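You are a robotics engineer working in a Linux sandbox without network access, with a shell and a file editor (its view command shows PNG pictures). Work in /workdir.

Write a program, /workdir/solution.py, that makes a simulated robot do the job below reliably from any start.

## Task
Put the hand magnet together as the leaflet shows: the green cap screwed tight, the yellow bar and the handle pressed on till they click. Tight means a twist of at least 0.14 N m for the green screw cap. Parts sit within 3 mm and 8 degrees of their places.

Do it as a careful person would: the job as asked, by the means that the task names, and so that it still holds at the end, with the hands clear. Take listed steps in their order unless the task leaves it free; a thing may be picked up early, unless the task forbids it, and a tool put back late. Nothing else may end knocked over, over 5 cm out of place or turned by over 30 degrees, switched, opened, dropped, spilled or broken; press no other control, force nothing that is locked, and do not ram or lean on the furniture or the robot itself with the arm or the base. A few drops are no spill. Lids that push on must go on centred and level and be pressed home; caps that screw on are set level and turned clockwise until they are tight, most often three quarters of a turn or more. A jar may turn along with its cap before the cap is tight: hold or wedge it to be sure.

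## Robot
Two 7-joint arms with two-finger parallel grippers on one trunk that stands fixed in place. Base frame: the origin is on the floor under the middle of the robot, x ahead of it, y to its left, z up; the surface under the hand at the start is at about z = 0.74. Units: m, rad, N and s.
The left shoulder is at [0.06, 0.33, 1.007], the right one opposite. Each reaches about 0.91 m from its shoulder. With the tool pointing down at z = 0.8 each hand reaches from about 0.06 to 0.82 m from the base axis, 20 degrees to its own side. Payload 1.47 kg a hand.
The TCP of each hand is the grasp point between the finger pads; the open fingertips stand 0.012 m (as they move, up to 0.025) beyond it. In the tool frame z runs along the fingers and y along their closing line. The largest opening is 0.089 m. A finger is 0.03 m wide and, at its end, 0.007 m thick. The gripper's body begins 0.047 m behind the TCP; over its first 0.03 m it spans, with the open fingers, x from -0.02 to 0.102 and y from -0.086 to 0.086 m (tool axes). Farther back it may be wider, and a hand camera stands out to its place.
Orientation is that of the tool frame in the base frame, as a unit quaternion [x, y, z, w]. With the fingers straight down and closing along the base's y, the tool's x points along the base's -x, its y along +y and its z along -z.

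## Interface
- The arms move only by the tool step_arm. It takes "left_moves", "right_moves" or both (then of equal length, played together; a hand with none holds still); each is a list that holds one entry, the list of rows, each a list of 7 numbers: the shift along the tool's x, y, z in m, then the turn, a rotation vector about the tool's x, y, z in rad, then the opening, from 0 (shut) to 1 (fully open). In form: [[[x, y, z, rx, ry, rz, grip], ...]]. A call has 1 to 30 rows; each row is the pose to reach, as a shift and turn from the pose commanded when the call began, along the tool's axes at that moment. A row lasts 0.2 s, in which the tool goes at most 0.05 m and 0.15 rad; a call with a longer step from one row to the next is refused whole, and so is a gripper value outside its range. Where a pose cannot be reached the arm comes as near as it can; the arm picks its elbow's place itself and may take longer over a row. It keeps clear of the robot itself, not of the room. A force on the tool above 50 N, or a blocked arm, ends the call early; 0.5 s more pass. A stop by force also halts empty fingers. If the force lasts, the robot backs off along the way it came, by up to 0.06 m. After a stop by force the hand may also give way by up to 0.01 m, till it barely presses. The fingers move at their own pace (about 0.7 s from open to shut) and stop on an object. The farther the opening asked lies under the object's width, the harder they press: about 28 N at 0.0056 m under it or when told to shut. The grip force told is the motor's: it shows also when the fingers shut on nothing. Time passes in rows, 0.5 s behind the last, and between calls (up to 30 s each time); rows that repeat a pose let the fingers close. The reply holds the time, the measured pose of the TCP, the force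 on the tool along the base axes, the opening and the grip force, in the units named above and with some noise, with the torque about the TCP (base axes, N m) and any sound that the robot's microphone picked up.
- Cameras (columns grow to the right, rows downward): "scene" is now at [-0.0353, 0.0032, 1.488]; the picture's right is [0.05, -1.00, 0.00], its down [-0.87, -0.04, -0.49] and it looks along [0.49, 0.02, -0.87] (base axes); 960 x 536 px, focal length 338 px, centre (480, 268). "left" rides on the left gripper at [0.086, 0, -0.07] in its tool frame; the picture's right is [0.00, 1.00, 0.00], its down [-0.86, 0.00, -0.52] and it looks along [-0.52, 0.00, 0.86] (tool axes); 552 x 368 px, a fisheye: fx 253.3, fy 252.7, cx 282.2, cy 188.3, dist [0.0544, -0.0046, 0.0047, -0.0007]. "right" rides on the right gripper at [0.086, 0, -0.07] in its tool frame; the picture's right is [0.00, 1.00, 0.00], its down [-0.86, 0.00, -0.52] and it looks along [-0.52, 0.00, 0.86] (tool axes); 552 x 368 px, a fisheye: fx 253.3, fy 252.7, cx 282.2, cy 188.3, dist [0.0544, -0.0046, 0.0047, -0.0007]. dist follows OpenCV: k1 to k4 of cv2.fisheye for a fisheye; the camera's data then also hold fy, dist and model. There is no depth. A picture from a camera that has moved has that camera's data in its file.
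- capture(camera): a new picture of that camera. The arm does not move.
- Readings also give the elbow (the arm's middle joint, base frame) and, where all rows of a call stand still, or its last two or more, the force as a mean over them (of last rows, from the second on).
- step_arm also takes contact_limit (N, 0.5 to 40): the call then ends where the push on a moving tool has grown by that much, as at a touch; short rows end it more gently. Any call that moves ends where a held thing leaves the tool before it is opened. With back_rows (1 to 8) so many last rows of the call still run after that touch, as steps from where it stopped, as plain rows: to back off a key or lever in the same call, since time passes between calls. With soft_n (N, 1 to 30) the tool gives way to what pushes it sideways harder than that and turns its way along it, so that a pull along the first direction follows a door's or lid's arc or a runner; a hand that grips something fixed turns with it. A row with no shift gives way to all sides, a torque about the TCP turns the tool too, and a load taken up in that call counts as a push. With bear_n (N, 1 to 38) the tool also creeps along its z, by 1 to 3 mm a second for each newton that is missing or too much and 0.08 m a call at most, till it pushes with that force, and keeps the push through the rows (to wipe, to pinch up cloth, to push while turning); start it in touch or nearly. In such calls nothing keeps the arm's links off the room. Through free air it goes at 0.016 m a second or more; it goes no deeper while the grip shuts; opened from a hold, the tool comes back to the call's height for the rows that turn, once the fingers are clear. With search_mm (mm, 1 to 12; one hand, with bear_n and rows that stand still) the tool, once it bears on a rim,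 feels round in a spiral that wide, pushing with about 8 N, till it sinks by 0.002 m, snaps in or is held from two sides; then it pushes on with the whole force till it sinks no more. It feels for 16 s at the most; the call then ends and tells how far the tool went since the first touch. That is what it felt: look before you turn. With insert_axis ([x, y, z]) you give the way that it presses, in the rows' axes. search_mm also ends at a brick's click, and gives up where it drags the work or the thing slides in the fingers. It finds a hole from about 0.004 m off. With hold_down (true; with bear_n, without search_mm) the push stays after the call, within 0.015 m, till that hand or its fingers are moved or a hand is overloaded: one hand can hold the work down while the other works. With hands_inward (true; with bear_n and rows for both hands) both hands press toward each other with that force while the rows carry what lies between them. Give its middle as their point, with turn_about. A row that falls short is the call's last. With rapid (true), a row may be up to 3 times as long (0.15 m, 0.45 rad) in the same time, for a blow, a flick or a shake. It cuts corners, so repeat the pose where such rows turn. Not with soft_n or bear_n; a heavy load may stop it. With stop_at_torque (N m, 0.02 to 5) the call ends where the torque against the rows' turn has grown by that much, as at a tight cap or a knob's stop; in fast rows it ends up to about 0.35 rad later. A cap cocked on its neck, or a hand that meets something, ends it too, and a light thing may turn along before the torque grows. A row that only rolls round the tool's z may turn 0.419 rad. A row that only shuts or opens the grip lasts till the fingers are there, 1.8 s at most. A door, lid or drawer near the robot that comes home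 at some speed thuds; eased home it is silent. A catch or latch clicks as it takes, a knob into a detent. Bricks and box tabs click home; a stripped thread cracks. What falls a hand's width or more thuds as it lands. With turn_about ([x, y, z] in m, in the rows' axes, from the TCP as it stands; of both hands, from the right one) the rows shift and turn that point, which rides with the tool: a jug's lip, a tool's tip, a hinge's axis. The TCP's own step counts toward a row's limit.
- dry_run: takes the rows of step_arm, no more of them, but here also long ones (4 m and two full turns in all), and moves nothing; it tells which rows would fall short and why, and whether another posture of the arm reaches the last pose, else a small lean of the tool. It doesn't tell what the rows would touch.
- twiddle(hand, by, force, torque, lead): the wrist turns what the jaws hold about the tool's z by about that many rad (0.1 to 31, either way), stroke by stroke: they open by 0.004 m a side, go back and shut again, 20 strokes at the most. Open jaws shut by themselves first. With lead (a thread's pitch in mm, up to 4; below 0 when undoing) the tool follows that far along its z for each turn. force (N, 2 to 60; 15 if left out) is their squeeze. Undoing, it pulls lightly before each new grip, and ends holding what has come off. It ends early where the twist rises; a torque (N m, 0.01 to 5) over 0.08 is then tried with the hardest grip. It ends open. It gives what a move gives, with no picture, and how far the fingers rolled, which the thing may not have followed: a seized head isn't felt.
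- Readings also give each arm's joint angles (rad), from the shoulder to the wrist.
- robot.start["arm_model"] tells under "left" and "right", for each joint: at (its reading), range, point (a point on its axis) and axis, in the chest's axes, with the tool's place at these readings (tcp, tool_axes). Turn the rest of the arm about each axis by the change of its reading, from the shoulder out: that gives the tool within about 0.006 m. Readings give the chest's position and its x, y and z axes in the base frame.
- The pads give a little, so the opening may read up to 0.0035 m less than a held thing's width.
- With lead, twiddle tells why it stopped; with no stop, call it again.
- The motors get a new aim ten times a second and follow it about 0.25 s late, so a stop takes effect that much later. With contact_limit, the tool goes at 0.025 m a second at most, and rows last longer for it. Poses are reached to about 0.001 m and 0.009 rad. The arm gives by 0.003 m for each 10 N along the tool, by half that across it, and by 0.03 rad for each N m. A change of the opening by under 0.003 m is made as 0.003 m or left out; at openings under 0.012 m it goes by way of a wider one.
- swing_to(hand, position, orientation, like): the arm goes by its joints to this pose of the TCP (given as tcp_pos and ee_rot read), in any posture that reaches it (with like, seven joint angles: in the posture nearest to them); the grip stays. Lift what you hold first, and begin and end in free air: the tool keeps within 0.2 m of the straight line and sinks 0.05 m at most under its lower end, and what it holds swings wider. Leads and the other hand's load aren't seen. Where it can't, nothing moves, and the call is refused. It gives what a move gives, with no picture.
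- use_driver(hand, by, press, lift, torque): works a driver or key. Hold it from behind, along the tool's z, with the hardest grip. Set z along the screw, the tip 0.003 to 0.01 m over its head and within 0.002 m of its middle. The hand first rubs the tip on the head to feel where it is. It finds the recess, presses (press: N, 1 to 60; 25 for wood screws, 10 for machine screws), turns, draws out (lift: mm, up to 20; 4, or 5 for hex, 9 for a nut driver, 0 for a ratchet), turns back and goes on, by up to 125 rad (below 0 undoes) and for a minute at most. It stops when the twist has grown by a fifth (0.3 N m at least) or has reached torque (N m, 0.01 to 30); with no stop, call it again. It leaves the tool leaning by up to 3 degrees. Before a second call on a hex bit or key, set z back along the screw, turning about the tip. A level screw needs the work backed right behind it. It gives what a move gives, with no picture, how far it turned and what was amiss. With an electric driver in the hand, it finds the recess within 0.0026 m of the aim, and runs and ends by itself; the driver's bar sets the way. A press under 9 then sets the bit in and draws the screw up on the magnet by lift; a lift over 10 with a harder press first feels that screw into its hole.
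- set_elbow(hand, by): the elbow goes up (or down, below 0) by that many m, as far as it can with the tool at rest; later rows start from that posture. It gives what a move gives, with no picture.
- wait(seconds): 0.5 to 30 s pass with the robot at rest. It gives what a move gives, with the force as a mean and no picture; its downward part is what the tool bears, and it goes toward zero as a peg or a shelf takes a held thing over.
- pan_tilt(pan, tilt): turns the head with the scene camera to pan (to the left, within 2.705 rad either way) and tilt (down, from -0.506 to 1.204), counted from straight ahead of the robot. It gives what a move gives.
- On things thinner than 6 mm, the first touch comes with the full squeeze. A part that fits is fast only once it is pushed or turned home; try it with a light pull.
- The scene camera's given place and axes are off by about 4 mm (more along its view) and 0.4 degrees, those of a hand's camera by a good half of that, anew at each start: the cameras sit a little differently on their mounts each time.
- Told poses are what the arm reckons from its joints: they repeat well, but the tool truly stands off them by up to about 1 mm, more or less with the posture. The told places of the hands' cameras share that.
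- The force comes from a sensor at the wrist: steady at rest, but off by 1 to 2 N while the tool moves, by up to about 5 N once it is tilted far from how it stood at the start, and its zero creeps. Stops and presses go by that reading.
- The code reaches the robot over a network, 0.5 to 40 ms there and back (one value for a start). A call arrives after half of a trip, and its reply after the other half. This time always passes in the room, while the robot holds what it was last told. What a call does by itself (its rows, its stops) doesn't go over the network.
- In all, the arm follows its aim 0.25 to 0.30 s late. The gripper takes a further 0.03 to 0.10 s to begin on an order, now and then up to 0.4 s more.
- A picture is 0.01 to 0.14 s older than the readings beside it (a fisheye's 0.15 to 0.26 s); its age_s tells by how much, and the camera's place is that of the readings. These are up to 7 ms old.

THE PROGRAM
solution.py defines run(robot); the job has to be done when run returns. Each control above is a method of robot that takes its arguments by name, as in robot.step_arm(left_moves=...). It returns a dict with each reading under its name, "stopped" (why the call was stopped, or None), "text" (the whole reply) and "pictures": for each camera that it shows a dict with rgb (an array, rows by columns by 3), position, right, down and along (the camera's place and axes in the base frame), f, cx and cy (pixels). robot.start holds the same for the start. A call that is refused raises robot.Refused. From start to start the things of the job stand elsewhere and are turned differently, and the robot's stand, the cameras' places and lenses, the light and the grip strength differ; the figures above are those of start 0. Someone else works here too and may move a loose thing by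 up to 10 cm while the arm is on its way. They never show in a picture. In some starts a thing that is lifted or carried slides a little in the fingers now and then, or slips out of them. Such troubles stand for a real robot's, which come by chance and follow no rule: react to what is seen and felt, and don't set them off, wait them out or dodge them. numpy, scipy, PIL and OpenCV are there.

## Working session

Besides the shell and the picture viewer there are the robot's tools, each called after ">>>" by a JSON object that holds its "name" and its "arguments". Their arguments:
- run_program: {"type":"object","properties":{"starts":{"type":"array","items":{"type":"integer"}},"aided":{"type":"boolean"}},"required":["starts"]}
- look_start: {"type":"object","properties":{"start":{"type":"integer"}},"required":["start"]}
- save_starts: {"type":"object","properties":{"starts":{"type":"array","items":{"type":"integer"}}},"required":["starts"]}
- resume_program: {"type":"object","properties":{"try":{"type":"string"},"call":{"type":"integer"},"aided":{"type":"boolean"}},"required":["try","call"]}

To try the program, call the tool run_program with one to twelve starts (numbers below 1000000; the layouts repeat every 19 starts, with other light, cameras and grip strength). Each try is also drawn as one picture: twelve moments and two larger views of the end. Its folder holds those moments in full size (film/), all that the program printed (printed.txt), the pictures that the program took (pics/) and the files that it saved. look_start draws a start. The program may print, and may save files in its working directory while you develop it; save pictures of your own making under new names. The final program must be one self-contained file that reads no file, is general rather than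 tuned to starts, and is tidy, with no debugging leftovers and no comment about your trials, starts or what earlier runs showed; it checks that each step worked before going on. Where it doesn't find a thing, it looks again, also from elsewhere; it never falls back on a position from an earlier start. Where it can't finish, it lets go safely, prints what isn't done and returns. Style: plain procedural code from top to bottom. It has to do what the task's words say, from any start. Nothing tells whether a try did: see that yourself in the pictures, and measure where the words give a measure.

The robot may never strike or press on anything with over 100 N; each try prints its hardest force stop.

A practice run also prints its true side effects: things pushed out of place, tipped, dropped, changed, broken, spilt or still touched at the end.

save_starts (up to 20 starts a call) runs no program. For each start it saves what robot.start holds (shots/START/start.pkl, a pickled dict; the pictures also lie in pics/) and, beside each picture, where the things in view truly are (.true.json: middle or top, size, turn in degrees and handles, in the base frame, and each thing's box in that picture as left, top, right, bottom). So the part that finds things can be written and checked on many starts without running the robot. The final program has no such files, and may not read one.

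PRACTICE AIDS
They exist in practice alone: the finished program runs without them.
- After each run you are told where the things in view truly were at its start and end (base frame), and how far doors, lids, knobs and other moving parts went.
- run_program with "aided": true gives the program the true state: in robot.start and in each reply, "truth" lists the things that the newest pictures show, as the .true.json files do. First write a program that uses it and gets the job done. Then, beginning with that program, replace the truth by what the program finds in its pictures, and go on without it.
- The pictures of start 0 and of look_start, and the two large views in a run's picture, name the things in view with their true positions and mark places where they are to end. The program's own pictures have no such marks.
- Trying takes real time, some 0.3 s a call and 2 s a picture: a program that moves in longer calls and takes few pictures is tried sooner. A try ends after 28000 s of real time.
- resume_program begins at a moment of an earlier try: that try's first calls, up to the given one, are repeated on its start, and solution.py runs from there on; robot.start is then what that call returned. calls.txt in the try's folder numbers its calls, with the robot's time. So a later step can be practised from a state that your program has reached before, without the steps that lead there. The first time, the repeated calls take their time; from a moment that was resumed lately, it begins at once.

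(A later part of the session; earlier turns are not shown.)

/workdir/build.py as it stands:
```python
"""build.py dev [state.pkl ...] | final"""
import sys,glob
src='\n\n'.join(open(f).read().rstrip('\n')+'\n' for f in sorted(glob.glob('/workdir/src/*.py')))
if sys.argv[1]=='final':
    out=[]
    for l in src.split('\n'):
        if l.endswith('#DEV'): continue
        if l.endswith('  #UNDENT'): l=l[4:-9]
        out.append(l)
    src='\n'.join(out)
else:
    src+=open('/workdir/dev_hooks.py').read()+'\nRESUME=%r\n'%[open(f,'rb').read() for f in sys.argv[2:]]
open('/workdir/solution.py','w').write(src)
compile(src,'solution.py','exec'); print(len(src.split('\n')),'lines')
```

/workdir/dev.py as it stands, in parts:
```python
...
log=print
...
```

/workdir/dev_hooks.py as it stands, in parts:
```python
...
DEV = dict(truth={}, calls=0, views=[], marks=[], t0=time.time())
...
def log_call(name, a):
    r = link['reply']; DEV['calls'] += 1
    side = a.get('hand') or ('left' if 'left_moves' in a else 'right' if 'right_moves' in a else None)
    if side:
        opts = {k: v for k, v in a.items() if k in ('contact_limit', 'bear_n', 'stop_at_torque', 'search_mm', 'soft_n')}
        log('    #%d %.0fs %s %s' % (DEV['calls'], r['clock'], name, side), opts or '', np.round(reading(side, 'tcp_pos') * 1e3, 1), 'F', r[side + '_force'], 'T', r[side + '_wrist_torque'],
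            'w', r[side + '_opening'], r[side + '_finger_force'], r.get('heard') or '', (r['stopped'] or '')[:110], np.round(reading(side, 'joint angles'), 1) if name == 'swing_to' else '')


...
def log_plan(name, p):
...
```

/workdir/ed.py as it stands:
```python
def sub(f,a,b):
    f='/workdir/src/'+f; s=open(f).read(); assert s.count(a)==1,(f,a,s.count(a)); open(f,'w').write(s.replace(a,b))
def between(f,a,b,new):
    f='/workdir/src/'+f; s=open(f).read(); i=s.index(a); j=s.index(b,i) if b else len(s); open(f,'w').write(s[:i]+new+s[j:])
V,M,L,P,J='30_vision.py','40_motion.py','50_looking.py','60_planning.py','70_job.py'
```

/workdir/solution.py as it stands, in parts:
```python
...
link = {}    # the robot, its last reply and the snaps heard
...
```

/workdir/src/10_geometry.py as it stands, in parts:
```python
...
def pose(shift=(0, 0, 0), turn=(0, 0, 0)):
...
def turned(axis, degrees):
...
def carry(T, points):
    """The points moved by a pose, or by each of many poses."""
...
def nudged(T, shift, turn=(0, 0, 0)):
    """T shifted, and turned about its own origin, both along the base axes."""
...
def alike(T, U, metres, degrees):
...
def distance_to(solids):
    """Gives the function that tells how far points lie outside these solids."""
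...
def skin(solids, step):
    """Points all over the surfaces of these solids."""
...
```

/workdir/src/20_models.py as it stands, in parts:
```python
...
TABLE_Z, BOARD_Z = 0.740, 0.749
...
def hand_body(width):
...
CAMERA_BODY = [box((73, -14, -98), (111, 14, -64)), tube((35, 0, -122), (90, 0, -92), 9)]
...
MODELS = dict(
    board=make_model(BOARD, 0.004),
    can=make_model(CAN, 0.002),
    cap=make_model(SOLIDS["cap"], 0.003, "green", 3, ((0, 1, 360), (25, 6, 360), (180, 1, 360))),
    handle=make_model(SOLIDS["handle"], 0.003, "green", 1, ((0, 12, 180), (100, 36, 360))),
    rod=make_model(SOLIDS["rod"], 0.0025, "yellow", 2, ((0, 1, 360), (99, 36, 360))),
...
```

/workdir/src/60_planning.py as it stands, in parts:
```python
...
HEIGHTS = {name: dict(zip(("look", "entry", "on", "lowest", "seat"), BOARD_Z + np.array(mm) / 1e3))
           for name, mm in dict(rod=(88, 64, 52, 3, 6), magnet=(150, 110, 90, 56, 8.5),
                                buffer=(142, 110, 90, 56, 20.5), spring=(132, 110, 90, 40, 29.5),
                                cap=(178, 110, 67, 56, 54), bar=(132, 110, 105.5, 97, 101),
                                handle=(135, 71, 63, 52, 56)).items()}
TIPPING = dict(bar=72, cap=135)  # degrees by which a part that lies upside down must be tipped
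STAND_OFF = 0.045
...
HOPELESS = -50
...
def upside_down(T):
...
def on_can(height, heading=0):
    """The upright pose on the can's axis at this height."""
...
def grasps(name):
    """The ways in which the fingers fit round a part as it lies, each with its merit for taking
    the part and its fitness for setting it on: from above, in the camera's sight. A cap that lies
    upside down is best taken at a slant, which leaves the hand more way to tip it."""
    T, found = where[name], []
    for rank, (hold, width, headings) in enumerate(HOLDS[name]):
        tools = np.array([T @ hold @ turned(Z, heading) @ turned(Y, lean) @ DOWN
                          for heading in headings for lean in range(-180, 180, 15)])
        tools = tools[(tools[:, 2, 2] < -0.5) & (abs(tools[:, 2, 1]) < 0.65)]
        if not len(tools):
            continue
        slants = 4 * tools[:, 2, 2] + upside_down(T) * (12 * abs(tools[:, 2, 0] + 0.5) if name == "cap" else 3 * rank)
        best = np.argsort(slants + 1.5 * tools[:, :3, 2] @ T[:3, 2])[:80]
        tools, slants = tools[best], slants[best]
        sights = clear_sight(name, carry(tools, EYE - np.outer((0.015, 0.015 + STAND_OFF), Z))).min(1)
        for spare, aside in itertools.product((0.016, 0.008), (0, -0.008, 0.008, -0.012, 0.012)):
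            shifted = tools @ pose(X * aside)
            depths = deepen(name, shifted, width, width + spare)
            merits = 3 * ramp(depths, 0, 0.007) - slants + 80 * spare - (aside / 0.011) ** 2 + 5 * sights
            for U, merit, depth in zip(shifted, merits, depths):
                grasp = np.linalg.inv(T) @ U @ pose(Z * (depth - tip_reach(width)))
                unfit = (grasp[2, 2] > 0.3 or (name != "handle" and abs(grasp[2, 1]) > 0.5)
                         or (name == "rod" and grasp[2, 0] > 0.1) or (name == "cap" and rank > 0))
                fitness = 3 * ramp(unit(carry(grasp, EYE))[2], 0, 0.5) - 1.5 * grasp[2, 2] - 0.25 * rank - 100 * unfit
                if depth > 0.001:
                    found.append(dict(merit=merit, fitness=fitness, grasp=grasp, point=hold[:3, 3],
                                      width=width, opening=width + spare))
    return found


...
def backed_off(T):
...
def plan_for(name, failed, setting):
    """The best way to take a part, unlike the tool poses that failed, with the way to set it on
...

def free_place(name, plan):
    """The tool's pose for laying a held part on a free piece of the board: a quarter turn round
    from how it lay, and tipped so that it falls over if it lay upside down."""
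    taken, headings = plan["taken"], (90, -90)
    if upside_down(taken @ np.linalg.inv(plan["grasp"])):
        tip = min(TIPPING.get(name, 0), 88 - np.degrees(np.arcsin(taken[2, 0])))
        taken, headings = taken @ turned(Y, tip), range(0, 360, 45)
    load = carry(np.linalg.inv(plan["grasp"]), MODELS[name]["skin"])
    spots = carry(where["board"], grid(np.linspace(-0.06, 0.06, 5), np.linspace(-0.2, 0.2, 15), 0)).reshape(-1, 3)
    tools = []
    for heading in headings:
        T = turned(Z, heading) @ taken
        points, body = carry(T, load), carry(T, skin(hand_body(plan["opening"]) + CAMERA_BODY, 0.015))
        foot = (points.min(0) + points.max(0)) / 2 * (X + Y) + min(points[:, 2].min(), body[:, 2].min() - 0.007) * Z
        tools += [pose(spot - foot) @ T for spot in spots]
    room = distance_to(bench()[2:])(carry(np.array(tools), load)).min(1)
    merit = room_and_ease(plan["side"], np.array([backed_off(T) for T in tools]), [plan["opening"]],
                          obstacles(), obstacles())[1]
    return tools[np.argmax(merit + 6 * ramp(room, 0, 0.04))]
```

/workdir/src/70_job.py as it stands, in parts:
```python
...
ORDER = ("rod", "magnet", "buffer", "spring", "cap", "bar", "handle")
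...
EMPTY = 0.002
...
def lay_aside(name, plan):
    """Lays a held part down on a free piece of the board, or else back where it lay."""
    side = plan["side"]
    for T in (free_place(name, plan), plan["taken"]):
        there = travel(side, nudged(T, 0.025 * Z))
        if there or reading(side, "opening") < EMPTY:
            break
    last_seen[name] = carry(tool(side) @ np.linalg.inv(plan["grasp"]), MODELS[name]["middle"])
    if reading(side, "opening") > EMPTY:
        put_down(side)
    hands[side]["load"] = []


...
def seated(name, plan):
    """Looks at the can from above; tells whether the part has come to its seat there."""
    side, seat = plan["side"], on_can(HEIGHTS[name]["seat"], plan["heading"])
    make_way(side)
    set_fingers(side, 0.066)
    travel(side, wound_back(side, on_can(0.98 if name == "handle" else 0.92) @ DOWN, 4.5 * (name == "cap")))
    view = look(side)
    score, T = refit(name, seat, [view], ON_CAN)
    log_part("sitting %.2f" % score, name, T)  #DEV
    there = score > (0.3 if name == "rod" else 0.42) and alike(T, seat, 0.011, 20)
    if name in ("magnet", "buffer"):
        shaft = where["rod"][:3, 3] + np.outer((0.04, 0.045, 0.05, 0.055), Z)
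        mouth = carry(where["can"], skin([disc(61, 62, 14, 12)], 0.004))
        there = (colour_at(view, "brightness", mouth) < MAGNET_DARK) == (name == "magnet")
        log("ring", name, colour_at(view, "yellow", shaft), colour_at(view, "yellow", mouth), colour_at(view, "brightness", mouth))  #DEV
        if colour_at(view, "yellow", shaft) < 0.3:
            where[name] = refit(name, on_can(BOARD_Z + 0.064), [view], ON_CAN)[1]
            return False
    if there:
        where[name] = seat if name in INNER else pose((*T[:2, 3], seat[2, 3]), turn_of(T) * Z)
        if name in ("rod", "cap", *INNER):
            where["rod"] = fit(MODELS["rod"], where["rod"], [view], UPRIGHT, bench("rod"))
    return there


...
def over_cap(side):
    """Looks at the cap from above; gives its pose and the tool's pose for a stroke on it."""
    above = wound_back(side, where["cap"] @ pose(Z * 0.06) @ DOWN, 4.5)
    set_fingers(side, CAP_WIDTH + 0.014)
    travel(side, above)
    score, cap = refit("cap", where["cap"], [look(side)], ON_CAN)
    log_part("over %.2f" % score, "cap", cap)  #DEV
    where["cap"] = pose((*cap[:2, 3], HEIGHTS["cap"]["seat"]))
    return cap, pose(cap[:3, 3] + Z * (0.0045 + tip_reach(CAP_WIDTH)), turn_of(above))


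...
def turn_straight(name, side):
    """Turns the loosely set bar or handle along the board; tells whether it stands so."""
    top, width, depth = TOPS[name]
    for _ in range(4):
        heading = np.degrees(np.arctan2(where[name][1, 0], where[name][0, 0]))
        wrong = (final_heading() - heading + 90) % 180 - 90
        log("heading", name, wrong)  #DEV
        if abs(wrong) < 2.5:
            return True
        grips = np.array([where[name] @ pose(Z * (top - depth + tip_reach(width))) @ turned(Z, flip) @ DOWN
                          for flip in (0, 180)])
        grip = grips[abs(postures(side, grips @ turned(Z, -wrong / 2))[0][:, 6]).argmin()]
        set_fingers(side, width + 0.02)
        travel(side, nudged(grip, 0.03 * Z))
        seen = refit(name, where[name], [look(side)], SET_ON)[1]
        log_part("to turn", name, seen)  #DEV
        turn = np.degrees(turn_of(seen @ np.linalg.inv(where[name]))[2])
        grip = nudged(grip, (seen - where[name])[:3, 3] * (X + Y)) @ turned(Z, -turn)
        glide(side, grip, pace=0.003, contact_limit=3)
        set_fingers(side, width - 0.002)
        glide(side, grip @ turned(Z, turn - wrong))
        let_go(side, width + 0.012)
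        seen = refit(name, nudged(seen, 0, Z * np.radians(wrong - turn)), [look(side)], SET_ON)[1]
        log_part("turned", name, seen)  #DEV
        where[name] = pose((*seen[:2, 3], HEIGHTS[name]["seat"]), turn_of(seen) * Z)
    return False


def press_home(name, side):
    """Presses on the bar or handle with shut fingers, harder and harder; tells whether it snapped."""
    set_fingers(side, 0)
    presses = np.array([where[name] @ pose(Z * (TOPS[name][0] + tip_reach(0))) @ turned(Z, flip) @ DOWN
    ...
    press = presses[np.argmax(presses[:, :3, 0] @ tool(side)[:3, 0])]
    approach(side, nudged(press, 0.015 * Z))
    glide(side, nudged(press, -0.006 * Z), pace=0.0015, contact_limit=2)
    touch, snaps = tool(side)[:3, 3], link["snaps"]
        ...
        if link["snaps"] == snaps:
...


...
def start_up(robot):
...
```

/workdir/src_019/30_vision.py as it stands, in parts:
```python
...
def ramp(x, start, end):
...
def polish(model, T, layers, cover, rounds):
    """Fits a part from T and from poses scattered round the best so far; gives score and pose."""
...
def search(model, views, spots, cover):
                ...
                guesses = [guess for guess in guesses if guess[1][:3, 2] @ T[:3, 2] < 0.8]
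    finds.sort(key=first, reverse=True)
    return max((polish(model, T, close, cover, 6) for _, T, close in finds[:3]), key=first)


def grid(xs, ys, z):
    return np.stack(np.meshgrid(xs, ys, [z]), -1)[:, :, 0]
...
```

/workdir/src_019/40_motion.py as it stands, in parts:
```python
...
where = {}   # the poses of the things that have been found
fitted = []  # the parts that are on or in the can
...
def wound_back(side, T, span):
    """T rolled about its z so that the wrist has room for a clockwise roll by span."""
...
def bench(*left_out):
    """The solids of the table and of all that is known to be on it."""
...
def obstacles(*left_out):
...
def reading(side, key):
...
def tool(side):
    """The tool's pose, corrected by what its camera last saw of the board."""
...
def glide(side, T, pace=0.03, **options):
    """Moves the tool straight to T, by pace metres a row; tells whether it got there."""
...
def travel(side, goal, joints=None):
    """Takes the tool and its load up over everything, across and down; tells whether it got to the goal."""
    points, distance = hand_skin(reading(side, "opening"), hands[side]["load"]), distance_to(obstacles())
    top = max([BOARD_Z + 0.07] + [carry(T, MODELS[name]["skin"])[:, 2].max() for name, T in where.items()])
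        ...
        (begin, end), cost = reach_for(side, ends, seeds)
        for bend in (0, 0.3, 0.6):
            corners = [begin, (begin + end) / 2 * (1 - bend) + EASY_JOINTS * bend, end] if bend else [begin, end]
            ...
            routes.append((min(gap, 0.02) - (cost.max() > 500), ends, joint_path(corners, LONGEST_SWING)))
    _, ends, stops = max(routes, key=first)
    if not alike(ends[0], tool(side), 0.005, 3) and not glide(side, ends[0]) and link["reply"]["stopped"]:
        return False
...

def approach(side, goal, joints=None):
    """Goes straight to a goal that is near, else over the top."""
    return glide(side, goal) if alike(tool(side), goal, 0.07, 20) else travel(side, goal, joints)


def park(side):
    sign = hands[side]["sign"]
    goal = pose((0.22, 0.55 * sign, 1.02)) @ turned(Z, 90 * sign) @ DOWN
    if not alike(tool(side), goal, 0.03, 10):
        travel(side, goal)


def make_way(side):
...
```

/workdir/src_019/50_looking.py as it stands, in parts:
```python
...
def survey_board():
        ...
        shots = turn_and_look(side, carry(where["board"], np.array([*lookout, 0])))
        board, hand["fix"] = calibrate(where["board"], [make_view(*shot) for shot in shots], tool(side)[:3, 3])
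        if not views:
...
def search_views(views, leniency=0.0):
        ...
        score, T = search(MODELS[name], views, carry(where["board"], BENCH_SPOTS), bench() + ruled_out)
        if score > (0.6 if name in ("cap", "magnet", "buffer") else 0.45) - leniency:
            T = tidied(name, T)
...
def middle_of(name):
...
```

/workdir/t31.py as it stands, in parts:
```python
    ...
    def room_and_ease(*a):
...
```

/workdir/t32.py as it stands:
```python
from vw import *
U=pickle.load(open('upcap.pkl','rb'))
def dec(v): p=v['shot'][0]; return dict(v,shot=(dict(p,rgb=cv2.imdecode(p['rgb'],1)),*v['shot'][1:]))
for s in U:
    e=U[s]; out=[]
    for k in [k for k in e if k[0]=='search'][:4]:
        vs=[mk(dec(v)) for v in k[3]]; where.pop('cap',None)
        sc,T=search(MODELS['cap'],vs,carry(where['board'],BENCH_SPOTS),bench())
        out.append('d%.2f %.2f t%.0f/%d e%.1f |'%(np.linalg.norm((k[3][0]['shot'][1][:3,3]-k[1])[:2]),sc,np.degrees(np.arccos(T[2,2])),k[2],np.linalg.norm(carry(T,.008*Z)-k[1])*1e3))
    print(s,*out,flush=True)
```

```bash
cd /workdir && export OMP_NUM_THREADS=1 && cat > e1.py <<'EOF'
from ed import *
# search: also try the best find turned over
sub(V,'''    finds.sort(key=first, reverse=True)
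    return max((polish(model, T, close, cover, 6) for _, T, close in finds[:3]), key=first)
''','''    finds.sort(key=first, reverse=True)
    score, T, close = max(((*polish(model, T, close, cover, 6), close) for _, T, close in finds[:3]), key=first)
    overturned = T @ pose(model["middle"]) @ turned(X, 180) @ pose(-model["middle"])
    return max((score, T), polish(model, overturned, close, cover, 3), key=first)
''')
sub(L,'(0.6 if name in ("cap", "magnet", "buffer") else 0.45)','(0.6 if name in ("magnet", "buffer") else 0.45)')
# travel refuses routes without room
sub(M,'''    """Takes the tool and its load up over everything, across and down; tells whether it got to the goal."""''',
'''    """Takes the tool and its load up over everything, across and down; tells whether it got to
    the goal. Where no route has room, nothing moves."""''')
sub(M,'for bend in (0, 0.3, 0.6):','for bend in (0, 0.3, 0.6, 0.9):')
sub(M,'''    _, ends, stops = max(routes, key=first)
''','''    gap, ends, stops = max(routes, key=first)
    log("NOTE gap%.3f" % gap, side, goal[:3, 3]) if gap < 0.012 else None  #DEV
    if gap < 0.002:
        return False
''')
between(M,'def approach(','def park(','''def approach(side, goal, joints=None):
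    """Goes straight to a goal that is near, else over the top."""
    return glide(side, goal) if alike(tool(side), goal, 0.07, 20) else travel(side, goal, joints)


def go_to(side, goal):
    """Takes the empty hand to a place that the job can't do without."""
    if not (travel(side, goal) or travel(side, goal)):
        raise RuntimeError(f"the {side} arm found no free way")


''')
sub(L,'''        board, hand["fix"] = calibrate''','''        if not shots:
            raise RuntimeError(f"the {side} hand could not get over the board")
        board, hand["fix"] = calibrate''')
sub(J,'    travel(side, wound_back(side, on_can(0.98','    go_to(side, wound_back(side, on_can(0.98')
sub(J,'    travel(side, above)\n','    go_to(side, above)\n')
sub(J,'        travel(side, nudged(grip, 0.03 * Z))','        go_to(side, nudged(grip, 0.03 * Z))')
sub(J,'    approach(side, nudged(press, 0.015 * Z))\n','    if not approach(side, nudged(press, 0.015 * Z)):\n        return False\n')
# tipping
sub(P,'TIPPING = dict(bar=72, cap=135)','TIPPING = dict(bar=72, cap=-122)')
sub(P,'tools = tools[(tools[:, 2, 2] < -0.5) & (abs(tools[:, 2, 1]) < 0.65)]','tools = tools[(tools[:, 2, 2] < (-0.4 if upside_down(T) else -0.5)) & (abs(tools[:, 2, 1]) < 0.65)]')
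sub(P,'(12 * abs(tools[:, 2, 0] + 0.5) if name == "cap" else 3 * rank)','(20 * (1 - tools[:, 2, 0]) if name == "cap" else 3 * rank)')
between(P,'def free_place(',None,'''def free_places(name, plan):
    """The best tool poses, with their joints, for laying a held part on a free piece of the board:
    a quarter turn round from how it lay, and tipped so that it falls over if it lay upside down."""
    taken, headings = plan["taken"], (90, -90)
    if upside_down(taken @ np.linalg.inv(plan["grasp"])):
        lean = np.degrees(np.arcsin(taken[2, 0]))
        taken, headings = taken @ turned(Y, np.clip(lean + TIPPING.get(name, 0), -75, 75) - lean), range(0, 360, 45)
    load = carry(np.linalg.inv(plan["grasp"]), MODELS[name]["skin"])
    spots = carry(where["board"], grid(np.linspace(-0.06, 0.06, 5), np.linspace(-0.2, 0.2, 15), 0)).reshape(-1, 3)
    tools = []
    for heading in headings:
        T = turned(Z, heading) @ taken
        points, body = carry(T, load), carry(T, skin(hand_body(plan["opening"]) + CAMERA_BODY, 0.015))
        foot = (points.min(0) + points.max(0)) / 2 * (X + Y) + min(points[:, 2].min(), body[:, 2].min() - 0.007) * Z
        tools += [pose(spot - foot) @ T for spot in spots]
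    tools = np.array(tools)
    loads = carry(tools, load)
    room = distance_to(bench()[2:])(loads - (loads[..., 2].min(1) - BOARD_Z)[:, None, None] * Z).min(1)
    joints, merit = room_and_ease(plan["side"], np.array([backed_off(T) for T in tools]), [plan["opening"]],
                                  obstacles(), obstacles())
    merit += 6 * ramp(room, 0, 0.04) - 100 * (room < 0.003)
    return [(tools[k], joints[k]) for k in np.argsort(-merit)[:8] if merit[k] > HOPELESS]
''')
sub(J,'''    for T in (free_place(name, plan), plan["taken"]):
        there = travel(side, nudged(T, 0.025 * Z))
        if there or reading(side, "opening") < EMPTY:
            break
''','''    for T, joints in free_places(name, plan) + [(plan["taken"], plan["joints"])]:
        if travel(side, nudged(T, 0.025 * Z), joints) or reading(side, "opening") < EMPTY:
            break
''')
EOF
python e1.py; cat > t26.py <<'EOF'
from dev import *
st=pickle.load(open('shots/0/start.pkl','rb'))
class R: start=st
for s in map(int,sys.argv[1:]):
    start_up(R); where.update(pickle.load(open(f'where{s}.pkl','rb'))); print('--',s)
    for n in ORDER[:4]:
        where[n]=on_can(HEIGHTS[n]['seat'],90); fitted.append(n)
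    for n in ('cap','bar'):
        c=middle_of(n); 
        for k,h in enumerate((0,70)):
            where[n]=pose((*[c[:2],where['board'][:2,3]+(0,-.13)][k],BOARD_Z))@turned(Z,h)@[r for r in MODELS[n]['rests'] if r[2,2]<-.9][0]
            t0=time.process_time(); p=plan_for(n,[],True) or plan_for(n,[],False); log_plan(n,p)
            if p is None: print(distance_to(bench(n,'board')[1:])(carry(where[n],MODELS[n]['skin'])).min()); continue
            p['taken']=where[n]@p['grasp']; del where[n]; F=free_places(n,p); print('   %.1fs'%(time.process_time()-t0),len(F),end=' ')
            if F: T=F[0][0]; U=T@np.linalg.inv(p['grasp']); print('->',U[:3,3],'up %.2f'%U[2,2],'tool z',T[:3,2],'low %.3f'%carry(U,MODELS[n]['skin'])[:,2].min(),F[0][1])
        where[n]=on_can(HEIGHTS[n]['seat'],90); fitted.append(n)
EOF
python t26.py 0 4 7 9 | cut -c1-190; timeout 400 python t32.py
```

```text
-- 0
PLAN cap right merit 9.7 pick lean 60 place lean 120 cam up -0.87 heading -999 open 0.075 depth 11.9 aside -8.0 hold 0.001 low 0.864 [ 0.99  0.48  0.02  2.16 -1.13  1.22  2.62] None
   4.4s 8 -> [ 0.47 -0.13  0.83] up 0.53 tool z [ 0.    0.88 -0.47] low 0.801 [-0.01  0.28 -0.08  2.34  1.25  1.22  0.56]
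PLAN cap right merit 9.0 pick lean 60 place lean 120 cam up -0.87 heading -999 open 0.075 depth 11.9 aside -8.0 hold 0.001 low 0.864 [ 0.18  0.36 -0.02  2.38  1.33  1.11 -2.68] None
   3.8s 8 -> [ 0.47 -0.13  0.83] up 0.53 tool z [-0.15  0.87 -0.47] low 0.801 [-0.04  0.38 -0.06  2.18  1.1   1.32  0.58]
PLAN bar right merit 13.5 pick lean 0 place lean 180 cam up 0.00 heading -999 open 0.057 depth 3.1 aside 0.0 hold 0.015 low 0.904 [ 0.68 -0.17  0.05  2.71  0.01  0.6  -0.86] None
   3.1s 8 -> [ 0.46 -0.11  0.78] up -0.31 tool z [ 0.67 -0.67 -0.31] low 0.770 [ 1.1   0.61  0.01  2.09 -1.15  1.42  2.72]
PLAN bar right merit 13.5 pick lean 0 place lean 180 cam up -0.00 heading -999 open 0.057 depth 3.1 aside -0.0 hold 0.015 low 0.904 [ 0.64  0.16  0.04  2.31 -0.01  0.67  1.03] None
   2.8s 7 -> [ 0.39 -0.05  0.78] up -0.31 tool z [-0.4   0.86 -0.31] low 0.770 [ 0.07  0.57  0.02  2.16  1.12  1.41 -2.75]
-- 4
PLAN cap right merit 9.8 pick lean 60 place lean 120 cam up -0.87 heading -999 open 0.075 depth 11.9 aside -8.0 hold 0.001 low 0.864 [ 0.8   0.66 -0.07  1.87 -1.05  1.24  2.49] None
   3.9s 8 -> [ 0.57 -0.18  0.83] up 0.53 tool z [ 0.23  0.85 -0.47] low 0.801 [-0.09  0.38 -0.07  2.19  1.38  1.14  0.64]
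PLAN cap right merit 9.8 pick lean 60 place lean 120 cam up -0.87 heading -999 open 0.075 depth 11.9 aside -8.0 hold 0.001 low 0.864 [ 0.92  0.47  0.01  2.19 -1.34  1.1   2.59] None
   3.8s 8 -> [ 0.57 -0.17  0.83] up 0.53 tool z [ 0.51  0.72 -0.47] low 0.801 [ 0.06  0.2  -0.11  2.46  1.83  0.9   0.55]
PLAN bar right merit 13.5 pick lean 0 place lean 180 cam up 0.00 heading -999 open 0.057 depth 3.1 aside 0.0 hold 0.015 low 0.904 [ 0.56 -0.05  0.02  2.57  0.    0.61 -1.  ] None
   3.1s 8 -> [ 0.57 -0.18  0.78] up -0.31 tool z [-0.    0.95 -0.31] low 0.770 [-0.25  0.74  0.01  1.85  1.2   1.42 -2.6 ]
PLAN bar right merit 13.5 pick lean 0 place lean 180 cam up -0.00 heading -999 open 0.057 depth 3.1 aside -0.0 hold 0.015 low 0.904 [ 0.48  0.32 -0.01  2.09  0.    0.74  0.82] None
   3.0s 8 -> [ 0.56 -0.18  0.78] up -0.31 tool z [ 0.33  0.89 -0.31] low 0.770 [-0.18  0.54 -0.05  2.22  1.58  1.26 -2.74]
-- 7
PLAN cap right merit 6.5 pick lean 45 place lean 135 cam up -0.71 heading -999 open 0.075 depth 10.2 aside -8.0 hold 0.001 low 0.864 [ 0.66  0.26  0.01  2.35 -1.37  0.74  2.36] None
   4.3s 8 -> [ 0.52 -0.23  0.85] up 0.50 tool z [ 0.48  0.84 -0.26] low 0.826 [-0.23  0.24 -0.16  2.53  1.62  1.31  0.39]
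PLAN cap left merit 4.0 pick lean 30 place lean 150 cam up -0.50 heading -999 open 0.075 depth 10.3 aside -8.0 hold 0.001 low 0.864 [ 0.6   0.67  0.12  1.62  0.59  0.91 -1.87] None
   5.0s 8 -> [0.52 0.19 0.85] up 0.26 tool z [ 0.17 -0.95 -0.26] low 0.823 [-0.23  0.42 -0.09  2.23  1.34  1.43  0.48]
PLAN bar left merit 12.1 pick lean 0 place lean 180 cam up -0.00 heading -999 open 0.033 depth 12.0 aside 0.0 hold 0.015 low 0.904 [ 0.97  0.42  0.11  1.96 -0.07  0.76 -2.02] None
   2.8s 8 -> [0.52 0.19 0.79] up -0.31 tool z [-0.   -0.95 -0.31] low 0.760 [-0.24  0.64 -0.03  2.03  1.2   1.42 -2.69]
PLAN bar None
-0.0011011364
-- 9
PLAN cap right merit 9.8 pick lean 60 place lean 120 cam up -0.87 heading -999 open 0.075 depth 11.9 aside -8.0 hold 0.001 low 0.864 [ 0.84  0.73 -0.09  1.76 -1.19  1.12  2.39] None
   3.7s 8 -> [ 0.62 -0.13  0.83] up 0.53 tool z [ 0.    0.88 -0.47] low 0.801 [-0.1   0.65  0.02  1.75  1.16  1.26  0.79]
PLAN cap right merit 9.6 pick lean 60 place lean 120 cam up -0.87 heading -999 open 0.075 depth 11.9 aside -8.0 hold 0.001 low 0.864 [ 0.85  0.5   0.01  2.14 -1.61  0.95  2.55] None
   3.8s 8 -> [ 0.62 -0.13  0.83] up 0.53 tool z [ 0.3   0.83 -0.47] low 0.801 [ 0.02  0.44 -0.04  2.1   1.55  1.    0.7 ]
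PLAN bar right merit 13.5 pick lean 0 place lean 180 cam up 0.00 heading -999 open 0.057 depth 3.1 aside -0.0 hold 0.015 low 0.904 [ 0.57  0.3   0.02  2.12 -0.01  0.72 -0.98] None
   2.9s 8 -> [ 0.62 -0.13  0.78] up -0.31 tool z [-0.    0.95 -0.31] low 0.770 [-0.18  0.84  0.07  1.67  1.25  1.36 -2.49]
PLAN bar right merit 13.5 pick lean 0 place lean 180 cam up -0.00 heading -999 open 0.057 depth 3.1 aside -0.0 hold 0.015 low 0.904 [ 0.51  0.51  0.    1.79 -0.    0.84  0.86] None
   3.0s 8 -> [ 0.62 -0.13  0.78] up -0.31 tool z [ 0.33  0.89 -0.31] low 0.770 [-0.08  0.63 -0.    2.06  1.67  1.17 -2.66]
48 d0.01 0.65 t168/169 e2.4 | d0.35 0.72 t168/169 e3.4 | d0.00 0.65 t168/169 e2.4 | d0.05 0.63 t168/169 e2.4 |
49 d0.02 0.63 t179/180 e1.0 | d0.10 0.66 t179/180 e1.2 | d0.35 0.76 t179/180 e2.1 | d0.25 0.70 t179/180 e1.1 |
51 d0.00 0.61 t179/180 e0.5 | d0.36 0.50 t179/180 e0.8 | d0.10 0.63 t179/180 e0.4 | d0.25 0.72 t179/180 e0.8 |
53 d0.02 0.60 t178/180 e2.1 | d0.10 0.61 t179/180 e2.3 | d0.35 0.69 t179/180 e2.8 | d0.00 0.60 t178/180 e2.1 |
54 d0.01 0.54 t180/180 e0.7 | d0.34 0.75 t179/180 e2.1 | d0.01 0.54 t180/180 e0.7 | d0.04 0.61 t179/180 e1.2 |
52 d0.03 0.64 t179/180 e1.8 | d0.39 0.55 t179/180 e6.6 | d0.13 0.68 t179/180 e1.1 | d0.28 0.79 t179/180 e1.9 |
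55 d0.02 0.63 t179/180 e1.8 | d0.26 0.69 t179/180 e2.1 | d0.00 0.63 t179/180 e1.9 | d0.08 0.63 t179/180 e1.9 |
56 d0.03 0.62 t178/180 e1.2 | d0.13 0.65 t179/180 e1.3 | d0.39 0.66 t179/180 e4.5 | d0.02 0.62 t179/180 e1.4 |
```

```bash
cd /workdir && export OMP_NUM_THREADS=1 && python - <<'EOF'
s=open('dev_hooks.py').read()
s=s.replace("""    r = link['reply']; DEV['calls'] += 1
""","""    r = link['reply']; DEV['calls'] += 1
    if DEV['calls'] > 900 and not DEV.get('cut'):
        DEV['cut'] = True; raise RuntimeError('too many calls')
""")
open('dev_hooks.py','w').write(s)
EOF
python build.py dev && printf "FLIP = ('cap', 'bar')\nORDER = ('rod', 'cap', 'bar')\n" >> solution.py
```

```text
1576 lines
```

>>> {"name": "run_program", "arguments": {"starts": [48,49,50,51,53,54,55,56], "aided": true}}

```text
start 48: the program ran to its end; ended at 1066 s after 596 calls; force stops 0; side effects: none; picture: runs/021_start48/film.png
truly, at the start (base frame, m): brass pull rod middle [0.457, 0.284, 0.801], turned -73.0 degrees; ring magnet middle [0.571, 0.328, 0.755], turned -26.0 degrees; buffer ring middle [0.442, 0.147, 0.753], turned 12.0 degrees; return spring middle [0.543, 0.031, 0.765], turned 134.0 degrees; green screw cap middle [0.551, -0.068, 0.757], turned -39.0 degrees; yellow release bar middle [0.526, 0.176, 0.757], turned -148.0 degrees; bow handle middle [0.427, 0.048, 0.764], turned 29.0 degrees; magnet can middle [0.59, 0.08, 0.782], turned -90.0 degrees; magnet work board middle [0.56, 0.08, 0.754], turned -90.0 degrees
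truly, at the end (base frame, m): brass pull rod middle [0.591, 0.081, 0.807], turned -92.0 degrees; ring magnet middle [0.571, 0.328, 0.755], turned -26.0 degrees; buffer ring middle [0.442, 0.147, 0.753], turned 12.0 degrees; return spring middle [0.543, 0.031, 0.765], turned 134.0 degrees; green screw cap middle [0.645, -0.083, 0.757], turned -58.0 degrees; yellow release bar middle [0.526, 0.176, 0.757], turned -148.0 degrees; bow handle middle [0.427, 0.048, 0.764], turned 29.0 degrees
Not done: cap, bar (the cap could not be put on).

start 49: the program ran to its end; ended at 1091 s after 603 calls; force stops 0; side effects: none; picture: runs/021_start49/film.png
truly, at the start (base frame, m): brass pull rod middle [0.438, 0.291, 0.751], turned 173.0 degrees; ring magnet middle [0.446, 0.13, 0.755], turned 104.0 degrees; buffer ring middle [0.366, -0.191, 0.753], turned -147.0 degrees; return spring middle [0.314, 0.135, 0.765], turned 59.0 degrees; green screw cap middle [0.299, 0.012, 0.757], turned 75.0 degrees; yellow release bar middle [0.271, -0.216, 0.751], turned 61.0 degrees; bow handle middle [0.33, -0.34, 0.764], turned -138.0 degrees; magnet can middle [0.44, -0.07, 0.782], turned -90.0 degrees; magnet work board middle [0.41, -0.07, 0.754], turned -90.0 degrees; hand magnet leaflet middle [0.661, -0.14, 0.873], turned -91.0 degrees
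truly, at the end (base frame, m): brass pull rod middle [0.441, -0.069, 0.807], turned 175.0 degrees; ring magnet middle [0.446, 0.13, 0.755], turned 104.0 degrees; buffer ring middle [0.366, -0.191, 0.753], turned -147.0 degrees; return spring middle [0.314, 0.135, 0.765], turned 59.0 degrees; green screw cap middle [0.48, -0.289, 0.757], turned -15.0 degrees; yellow release bar middle [0.27, -0.216, 0.751], turned 62.0 degrees; bow handle middle [0.33, -0.34, 0.764], turned -138.0 degrees; bright steel tab middle [0.575, -0.531, 0.764], turned -90.0 degrees; black plastic sleeve middle [0.575, -0.567, 0.761], turned -90.0 degrees; rusty reject tab middle [0.575, -0.603, 0.764], turned -90.0 degrees; bright steel tab middle [0.575, -0.639, 0.764], turned -90.0 degrees
Not done: cap, bar (the cap could not be put on).

start 50: the program ran to its end; ended at 1153 s after 668 calls; force stops 0; side effects: none; picture: runs/021_start50/film.png
truly, at the start (base frame, m): brass pull rod middle [0.51, -0.001, 0.801], turned 103.0 degrees; ring magnet middle [0.377, 0.236, 0.751], turned -3.0 degrees; buffer ring middle [0.539, 0.349, 0.753], turned -80.0 degrees; return spring middle [0.413, 0.038, 0.765], turned 0.0 degrees; green screw cap middle [0.566, -0.096, 0.757], turned 97.0 degrees; yellow release bar middle [0.36, 0.072, 0.748], turned -3.0 degrees; bow handle middle [0.411, -0.151, 0.764], turned -102.0 degrees; magnet can middle [0.54, 0.08, 0.782], turned -90.0 degrees; magnet work board middle [0.51, 0.08, 0.754], turned -90.0 degrees
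truly, at the end (base frame, m): brass pull rod middle [0.54, 0.08, 0.807], turned 111.0 degrees; ring magnet middle [0.377, 0.236, 0.751], turned -3.0 degrees; buffer ring middle [0.539, 0.349, 0.753], turned -80.0 degrees; return spring middle [0.413, 0.038, 0.765], turned 0.0 degrees; green screw cap middle [0.597, -0.083, 0.757], turned 148.0 degrees; yellow release bar middle [0.36, 0.072, 0.748], turned -3.0 degrees; bow handle middle [0.411, -0.151, 0.764], turned -102.0 degrees
Not done: cap, bar (the cap could not be put on).

start 51: the program ran to its end; ended at 1573 s after 848 calls; force stops 0; side effects: none; picture: runs/021_start51/film.png
truly, at the start (base frame, m): brass pull rod middle [0.441, 0.184, 0.801], turned -70.0 degrees; ring magnet middle [0.461, 0.281, 0.755], turned 88.0 degrees; buffer ring middle [0.469, -0.079, 0.753], turned 177.0 degrees; return spring middle [0.41, 0.261, 0.765], turned 169.0 degrees; green screw cap middle [0.571, -0.2, 0.757], turned 54.0 degrees; yellow release bar middle [0.419, -0.116, 0.757], turned -117.0 degrees; bow handle middle [0.578, -0.053, 0.773], turned 148.0 degrees; magnet can middle [0.54, 0.03, 0.782], turned -90.0 degrees; magnet work board middle [0.51, 0.03, 0.754], turned -90.0 degrees; bright steel tab middle [0.675, -0.431, 0.764], turned -90.0 degrees
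truly, at the end (base frame, m): brass pull rod middle [0.54, 0.03, 0.807], turned -81.0 degrees; ring magnet middle [0.461, 0.281, 0.755], turned 88.0 degrees; buffer ring middle [0.469, -0.079, 0.753], turned 177.0 degrees; return spring middle [0.41, 0.261, 0.765], turned 169.0 degrees; green screw cap middle [0.605, -0.128, 0.757], turned 112.0 degrees; yellow release bar middle [0.419, -0.116, 0.757], turned -117.0 degrees; bow handle middle [0.578, -0.041, 0.771], turned 142.0 degrees
Not done: cap, bar (the cap could not be put on).

start 53: the program ran to its end; ended at 1146 s after 643 calls; force stops 0; side effects: none; picture: runs/021_start53/film.png
truly, at the start (base frame, m): brass pull rod middle [0.587, 0.151, 0.801], turned 119.0 degrees; ring magnet middle [0.495, 0.28, 0.755], turned -175.0 degrees; buffer ring middle [0.436, -0.059, 0.751], turned -68.0 degrees; return spring middle [0.399, -0.012, 0.756], turned -176.0 degrees; green screw cap middle [0.589, -0.054, 0.757], turned -112.0 degrees; yellow release bar middle [0.489, -0.122, 0.757], turned -134.0 degrees; bow handle middle [0.531, -0.209, 0.764], turned 127.0 degrees; magnet can middle [0.59, 0.08, 0.782], turned -90.0 degrees; magnet work board middle [0.56, 0.08, 0.754], turned -90.0 degrees
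truly, at the end (base frame, m): brass pull rod middle [0.591, 0.081, 0.807], turned 107.0 degrees; ring magnet middle [0.495, 0.28, 0.755], turned -175.0 degrees; buffer ring middle [0.435, -0.059, 0.751], turned -67.0 degrees; return spring middle [0.399, -0.012, 0.756], turned -176.0 degrees; green screw cap middle [0.63, -0.075, 0.757], turned 38.0 degrees; yellow release bar middle [0.489, -0.122, 0.757], turned -134.0 degrees; bow handle middle [0.531, -0.208, 0.764], turned 127.0 degrees
Not done: cap, bar (the cap could not be put on).

start 54: the program ran to its end; ended at 1212 s after 681 calls; force stops 0; side effects: none; picture: runs/021_start54/film.png
truly, at the start (base frame, m): brass pull rod middle [0.411, 0.169, 0.792], turned 105.0 degrees; ring magnet middle [0.622, 0.254, 0.755], turned 1.0 degrees; buffer ring middle [0.474, 0.132, 0.753], turned 21.0 degrees; return spring middle [0.517, -0.247, 0.765], turned 139.0 degrees; green screw cap middle [0.62, -0.168, 0.757], turned 33.0 degrees; yellow release bar middle [0.454, -0.173, 0.757], turned 121.0 degrees; bow handle middle [0.458, -0.057, 0.769], turned 178.0 degrees; magnet can middle [0.59, 0.03, 0.782], turned -90.0 degrees; magnet work board middle [0.56, 0.03, 0.754], turned -90.0 degrees
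truly, at the end (base frame, m): brass pull rod middle [0.59, 0.03, 0.807], turned 104.0 degrees; ring magnet middle [0.622, 0.254, 0.755], turned 1.0 degrees; buffer ring middle [0.474, 0.132, 0.753], turned 21.0 degrees; return spring middle [0.517, -0.247, 0.765], turned 139.0 degrees; green screw cap middle [0.643, -0.132, 0.757], turned 100.0 degrees; yellow release bar middle [0.454, -0.173, 0.757], turned 121.0 degrees; bow handle middle [0.458, -0.057, 0.769], turned 178.0 degrees
Not done: cap, bar (the cap could not be put on).

start 55: the program ran to its end; ended at 1334 s after 770 calls; force stops 0; side effects: none; picture: runs/021_start55/film.png
truly, at the start (base frame, m): brass pull rod middle [0.253, 0.161, 0.792], turned 40.0 degrees; ring magnet middle [0.321, 0.131, 0.755], turned 128.0 degrees; buffer ring middle [0.31, 0.038, 0.753], turned -124.0 degrees; return spring middle [0.416, -0.058, 0.765], turned 27.0 degrees; green screw cap middle [0.298, -0.175, 0.757], turned 138.0 degrees; yellow release bar middle [0.467, 0.203, 0.761], turned -166.0 degrees; bow handle middle [0.44, -0.164, 0.764], turned 172.0 degrees; magnet can middle [0.44, 0.08, 0.782], turned -90.0 degrees; magnet work board middle [0.41, 0.08, 0.754], turned -90.0 degrees; bright steel tab middle [0.575, -0.381, 0.764], turned -90.0 degrees; black plastic sleeve middle [0.575, -0.417, 0.761], turned -90.0 degrees; black plastic sleeve middle [0.625, -0.399, 0.761], turned -90.0 degrees; rusty reject tab middle [0.575, -0.453, 0.764], turned -90.0 degrees; hand magnet leaflet middle [0.727, 0.027, 0.873], turned -105.0 degrees; bright steel tab middle [0.625, -0.435, 0.764], turned -90.0 degrees; bright steel tab middle [0.575, -0.489, 0.764], turned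 -90.0 degrees
truly, at the end (base frame, m): brass pull rod middle [0.442, 0.079, 0.807], turned 26.0 degrees; ring magnet middle [0.323, 0.13, 0.755], turned 128.0 degrees; buffer ring middle [0.312, 0.037, 0.753], turned -124.0 degrees; return spring middle [0.416, -0.059, 0.765], turned 23.0 degrees; green screw cap middle [0.442, 0.079, 0.811], turned -146.0 degrees; yellow release bar middle [0.442, 0.079, 0.86], turned 90.0 degrees; bow handle middle [0.44, -0.165, 0.764], turned 171.0 degrees; bright steel tab middle [0.575, -0.489, 0.764], turned -90.0 degrees; rusty reject tab middle [0.575, -0.453, 0.764], turned -90.0 degrees

start 56: the program ran to its end; ended at 1152 s after 641 calls; force stops 0; side effects: none; picture: runs/021_start56/film.png
truly, at the start (base frame, m): brass pull rod middle [0.335, 0.286, 0.801], turned 19.0 degrees; ring magnet middle [0.327, 0.143, 0.755], turned 86.0 degrees; buffer ring middle [0.256, 0.174, 0.744], turned 109.0 degrees; return spring middle [0.452, 0.003, 0.765], turned 20.0 degrees; green screw cap middle [0.278, 0.027, 0.754], turned -85.0 degrees; yellow release bar middle [0.446, -0.145, 0.757], turned 45.0 degrees; bow handle middle [0.452, -0.065, 0.769], turned 172.0 degrees; magnet can middle [0.44, 0.08, 0.782], turned -90.0 degrees; magnet work board middle [0.41, 0.08, 0.754], turned -90.0 degrees; hand magnet leaflet middle [0.736, 0.095, 0.873], turned -97.0 degrees
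truly, at the end (base frame, m): brass pull rod middle [0.44, 0.08, 0.807], turned 27.0 degrees; ring magnet middle [0.327, 0.143, 0.755], turned 86.0 degrees; buffer ring middle [0.256, 0.174, 0.744], turned 109.0 degrees; return spring middle [0.452, 0.003, 0.765], turned 20.0 degrees; green screw cap middle [0.327, -0.023, 0.757], turned 62.0 degrees; yellow release bar middle [0.446, -0.145, 0.757], turned 45.0 degrees; bow handle middle [0.452, -0.065, 0.769], turned 172.0 degrees; bright steel tab middle [0.575, -0.489, 0.764], turned -90.0 degrees; rusty reject tab middle [0.575, -0.453, 0.764], turned -90.0 degrees; blue pack middle [0.58, -0.62, 0.755], turned -90.0 degrees
Not done: cap, bar (the cap could not be put on).
```

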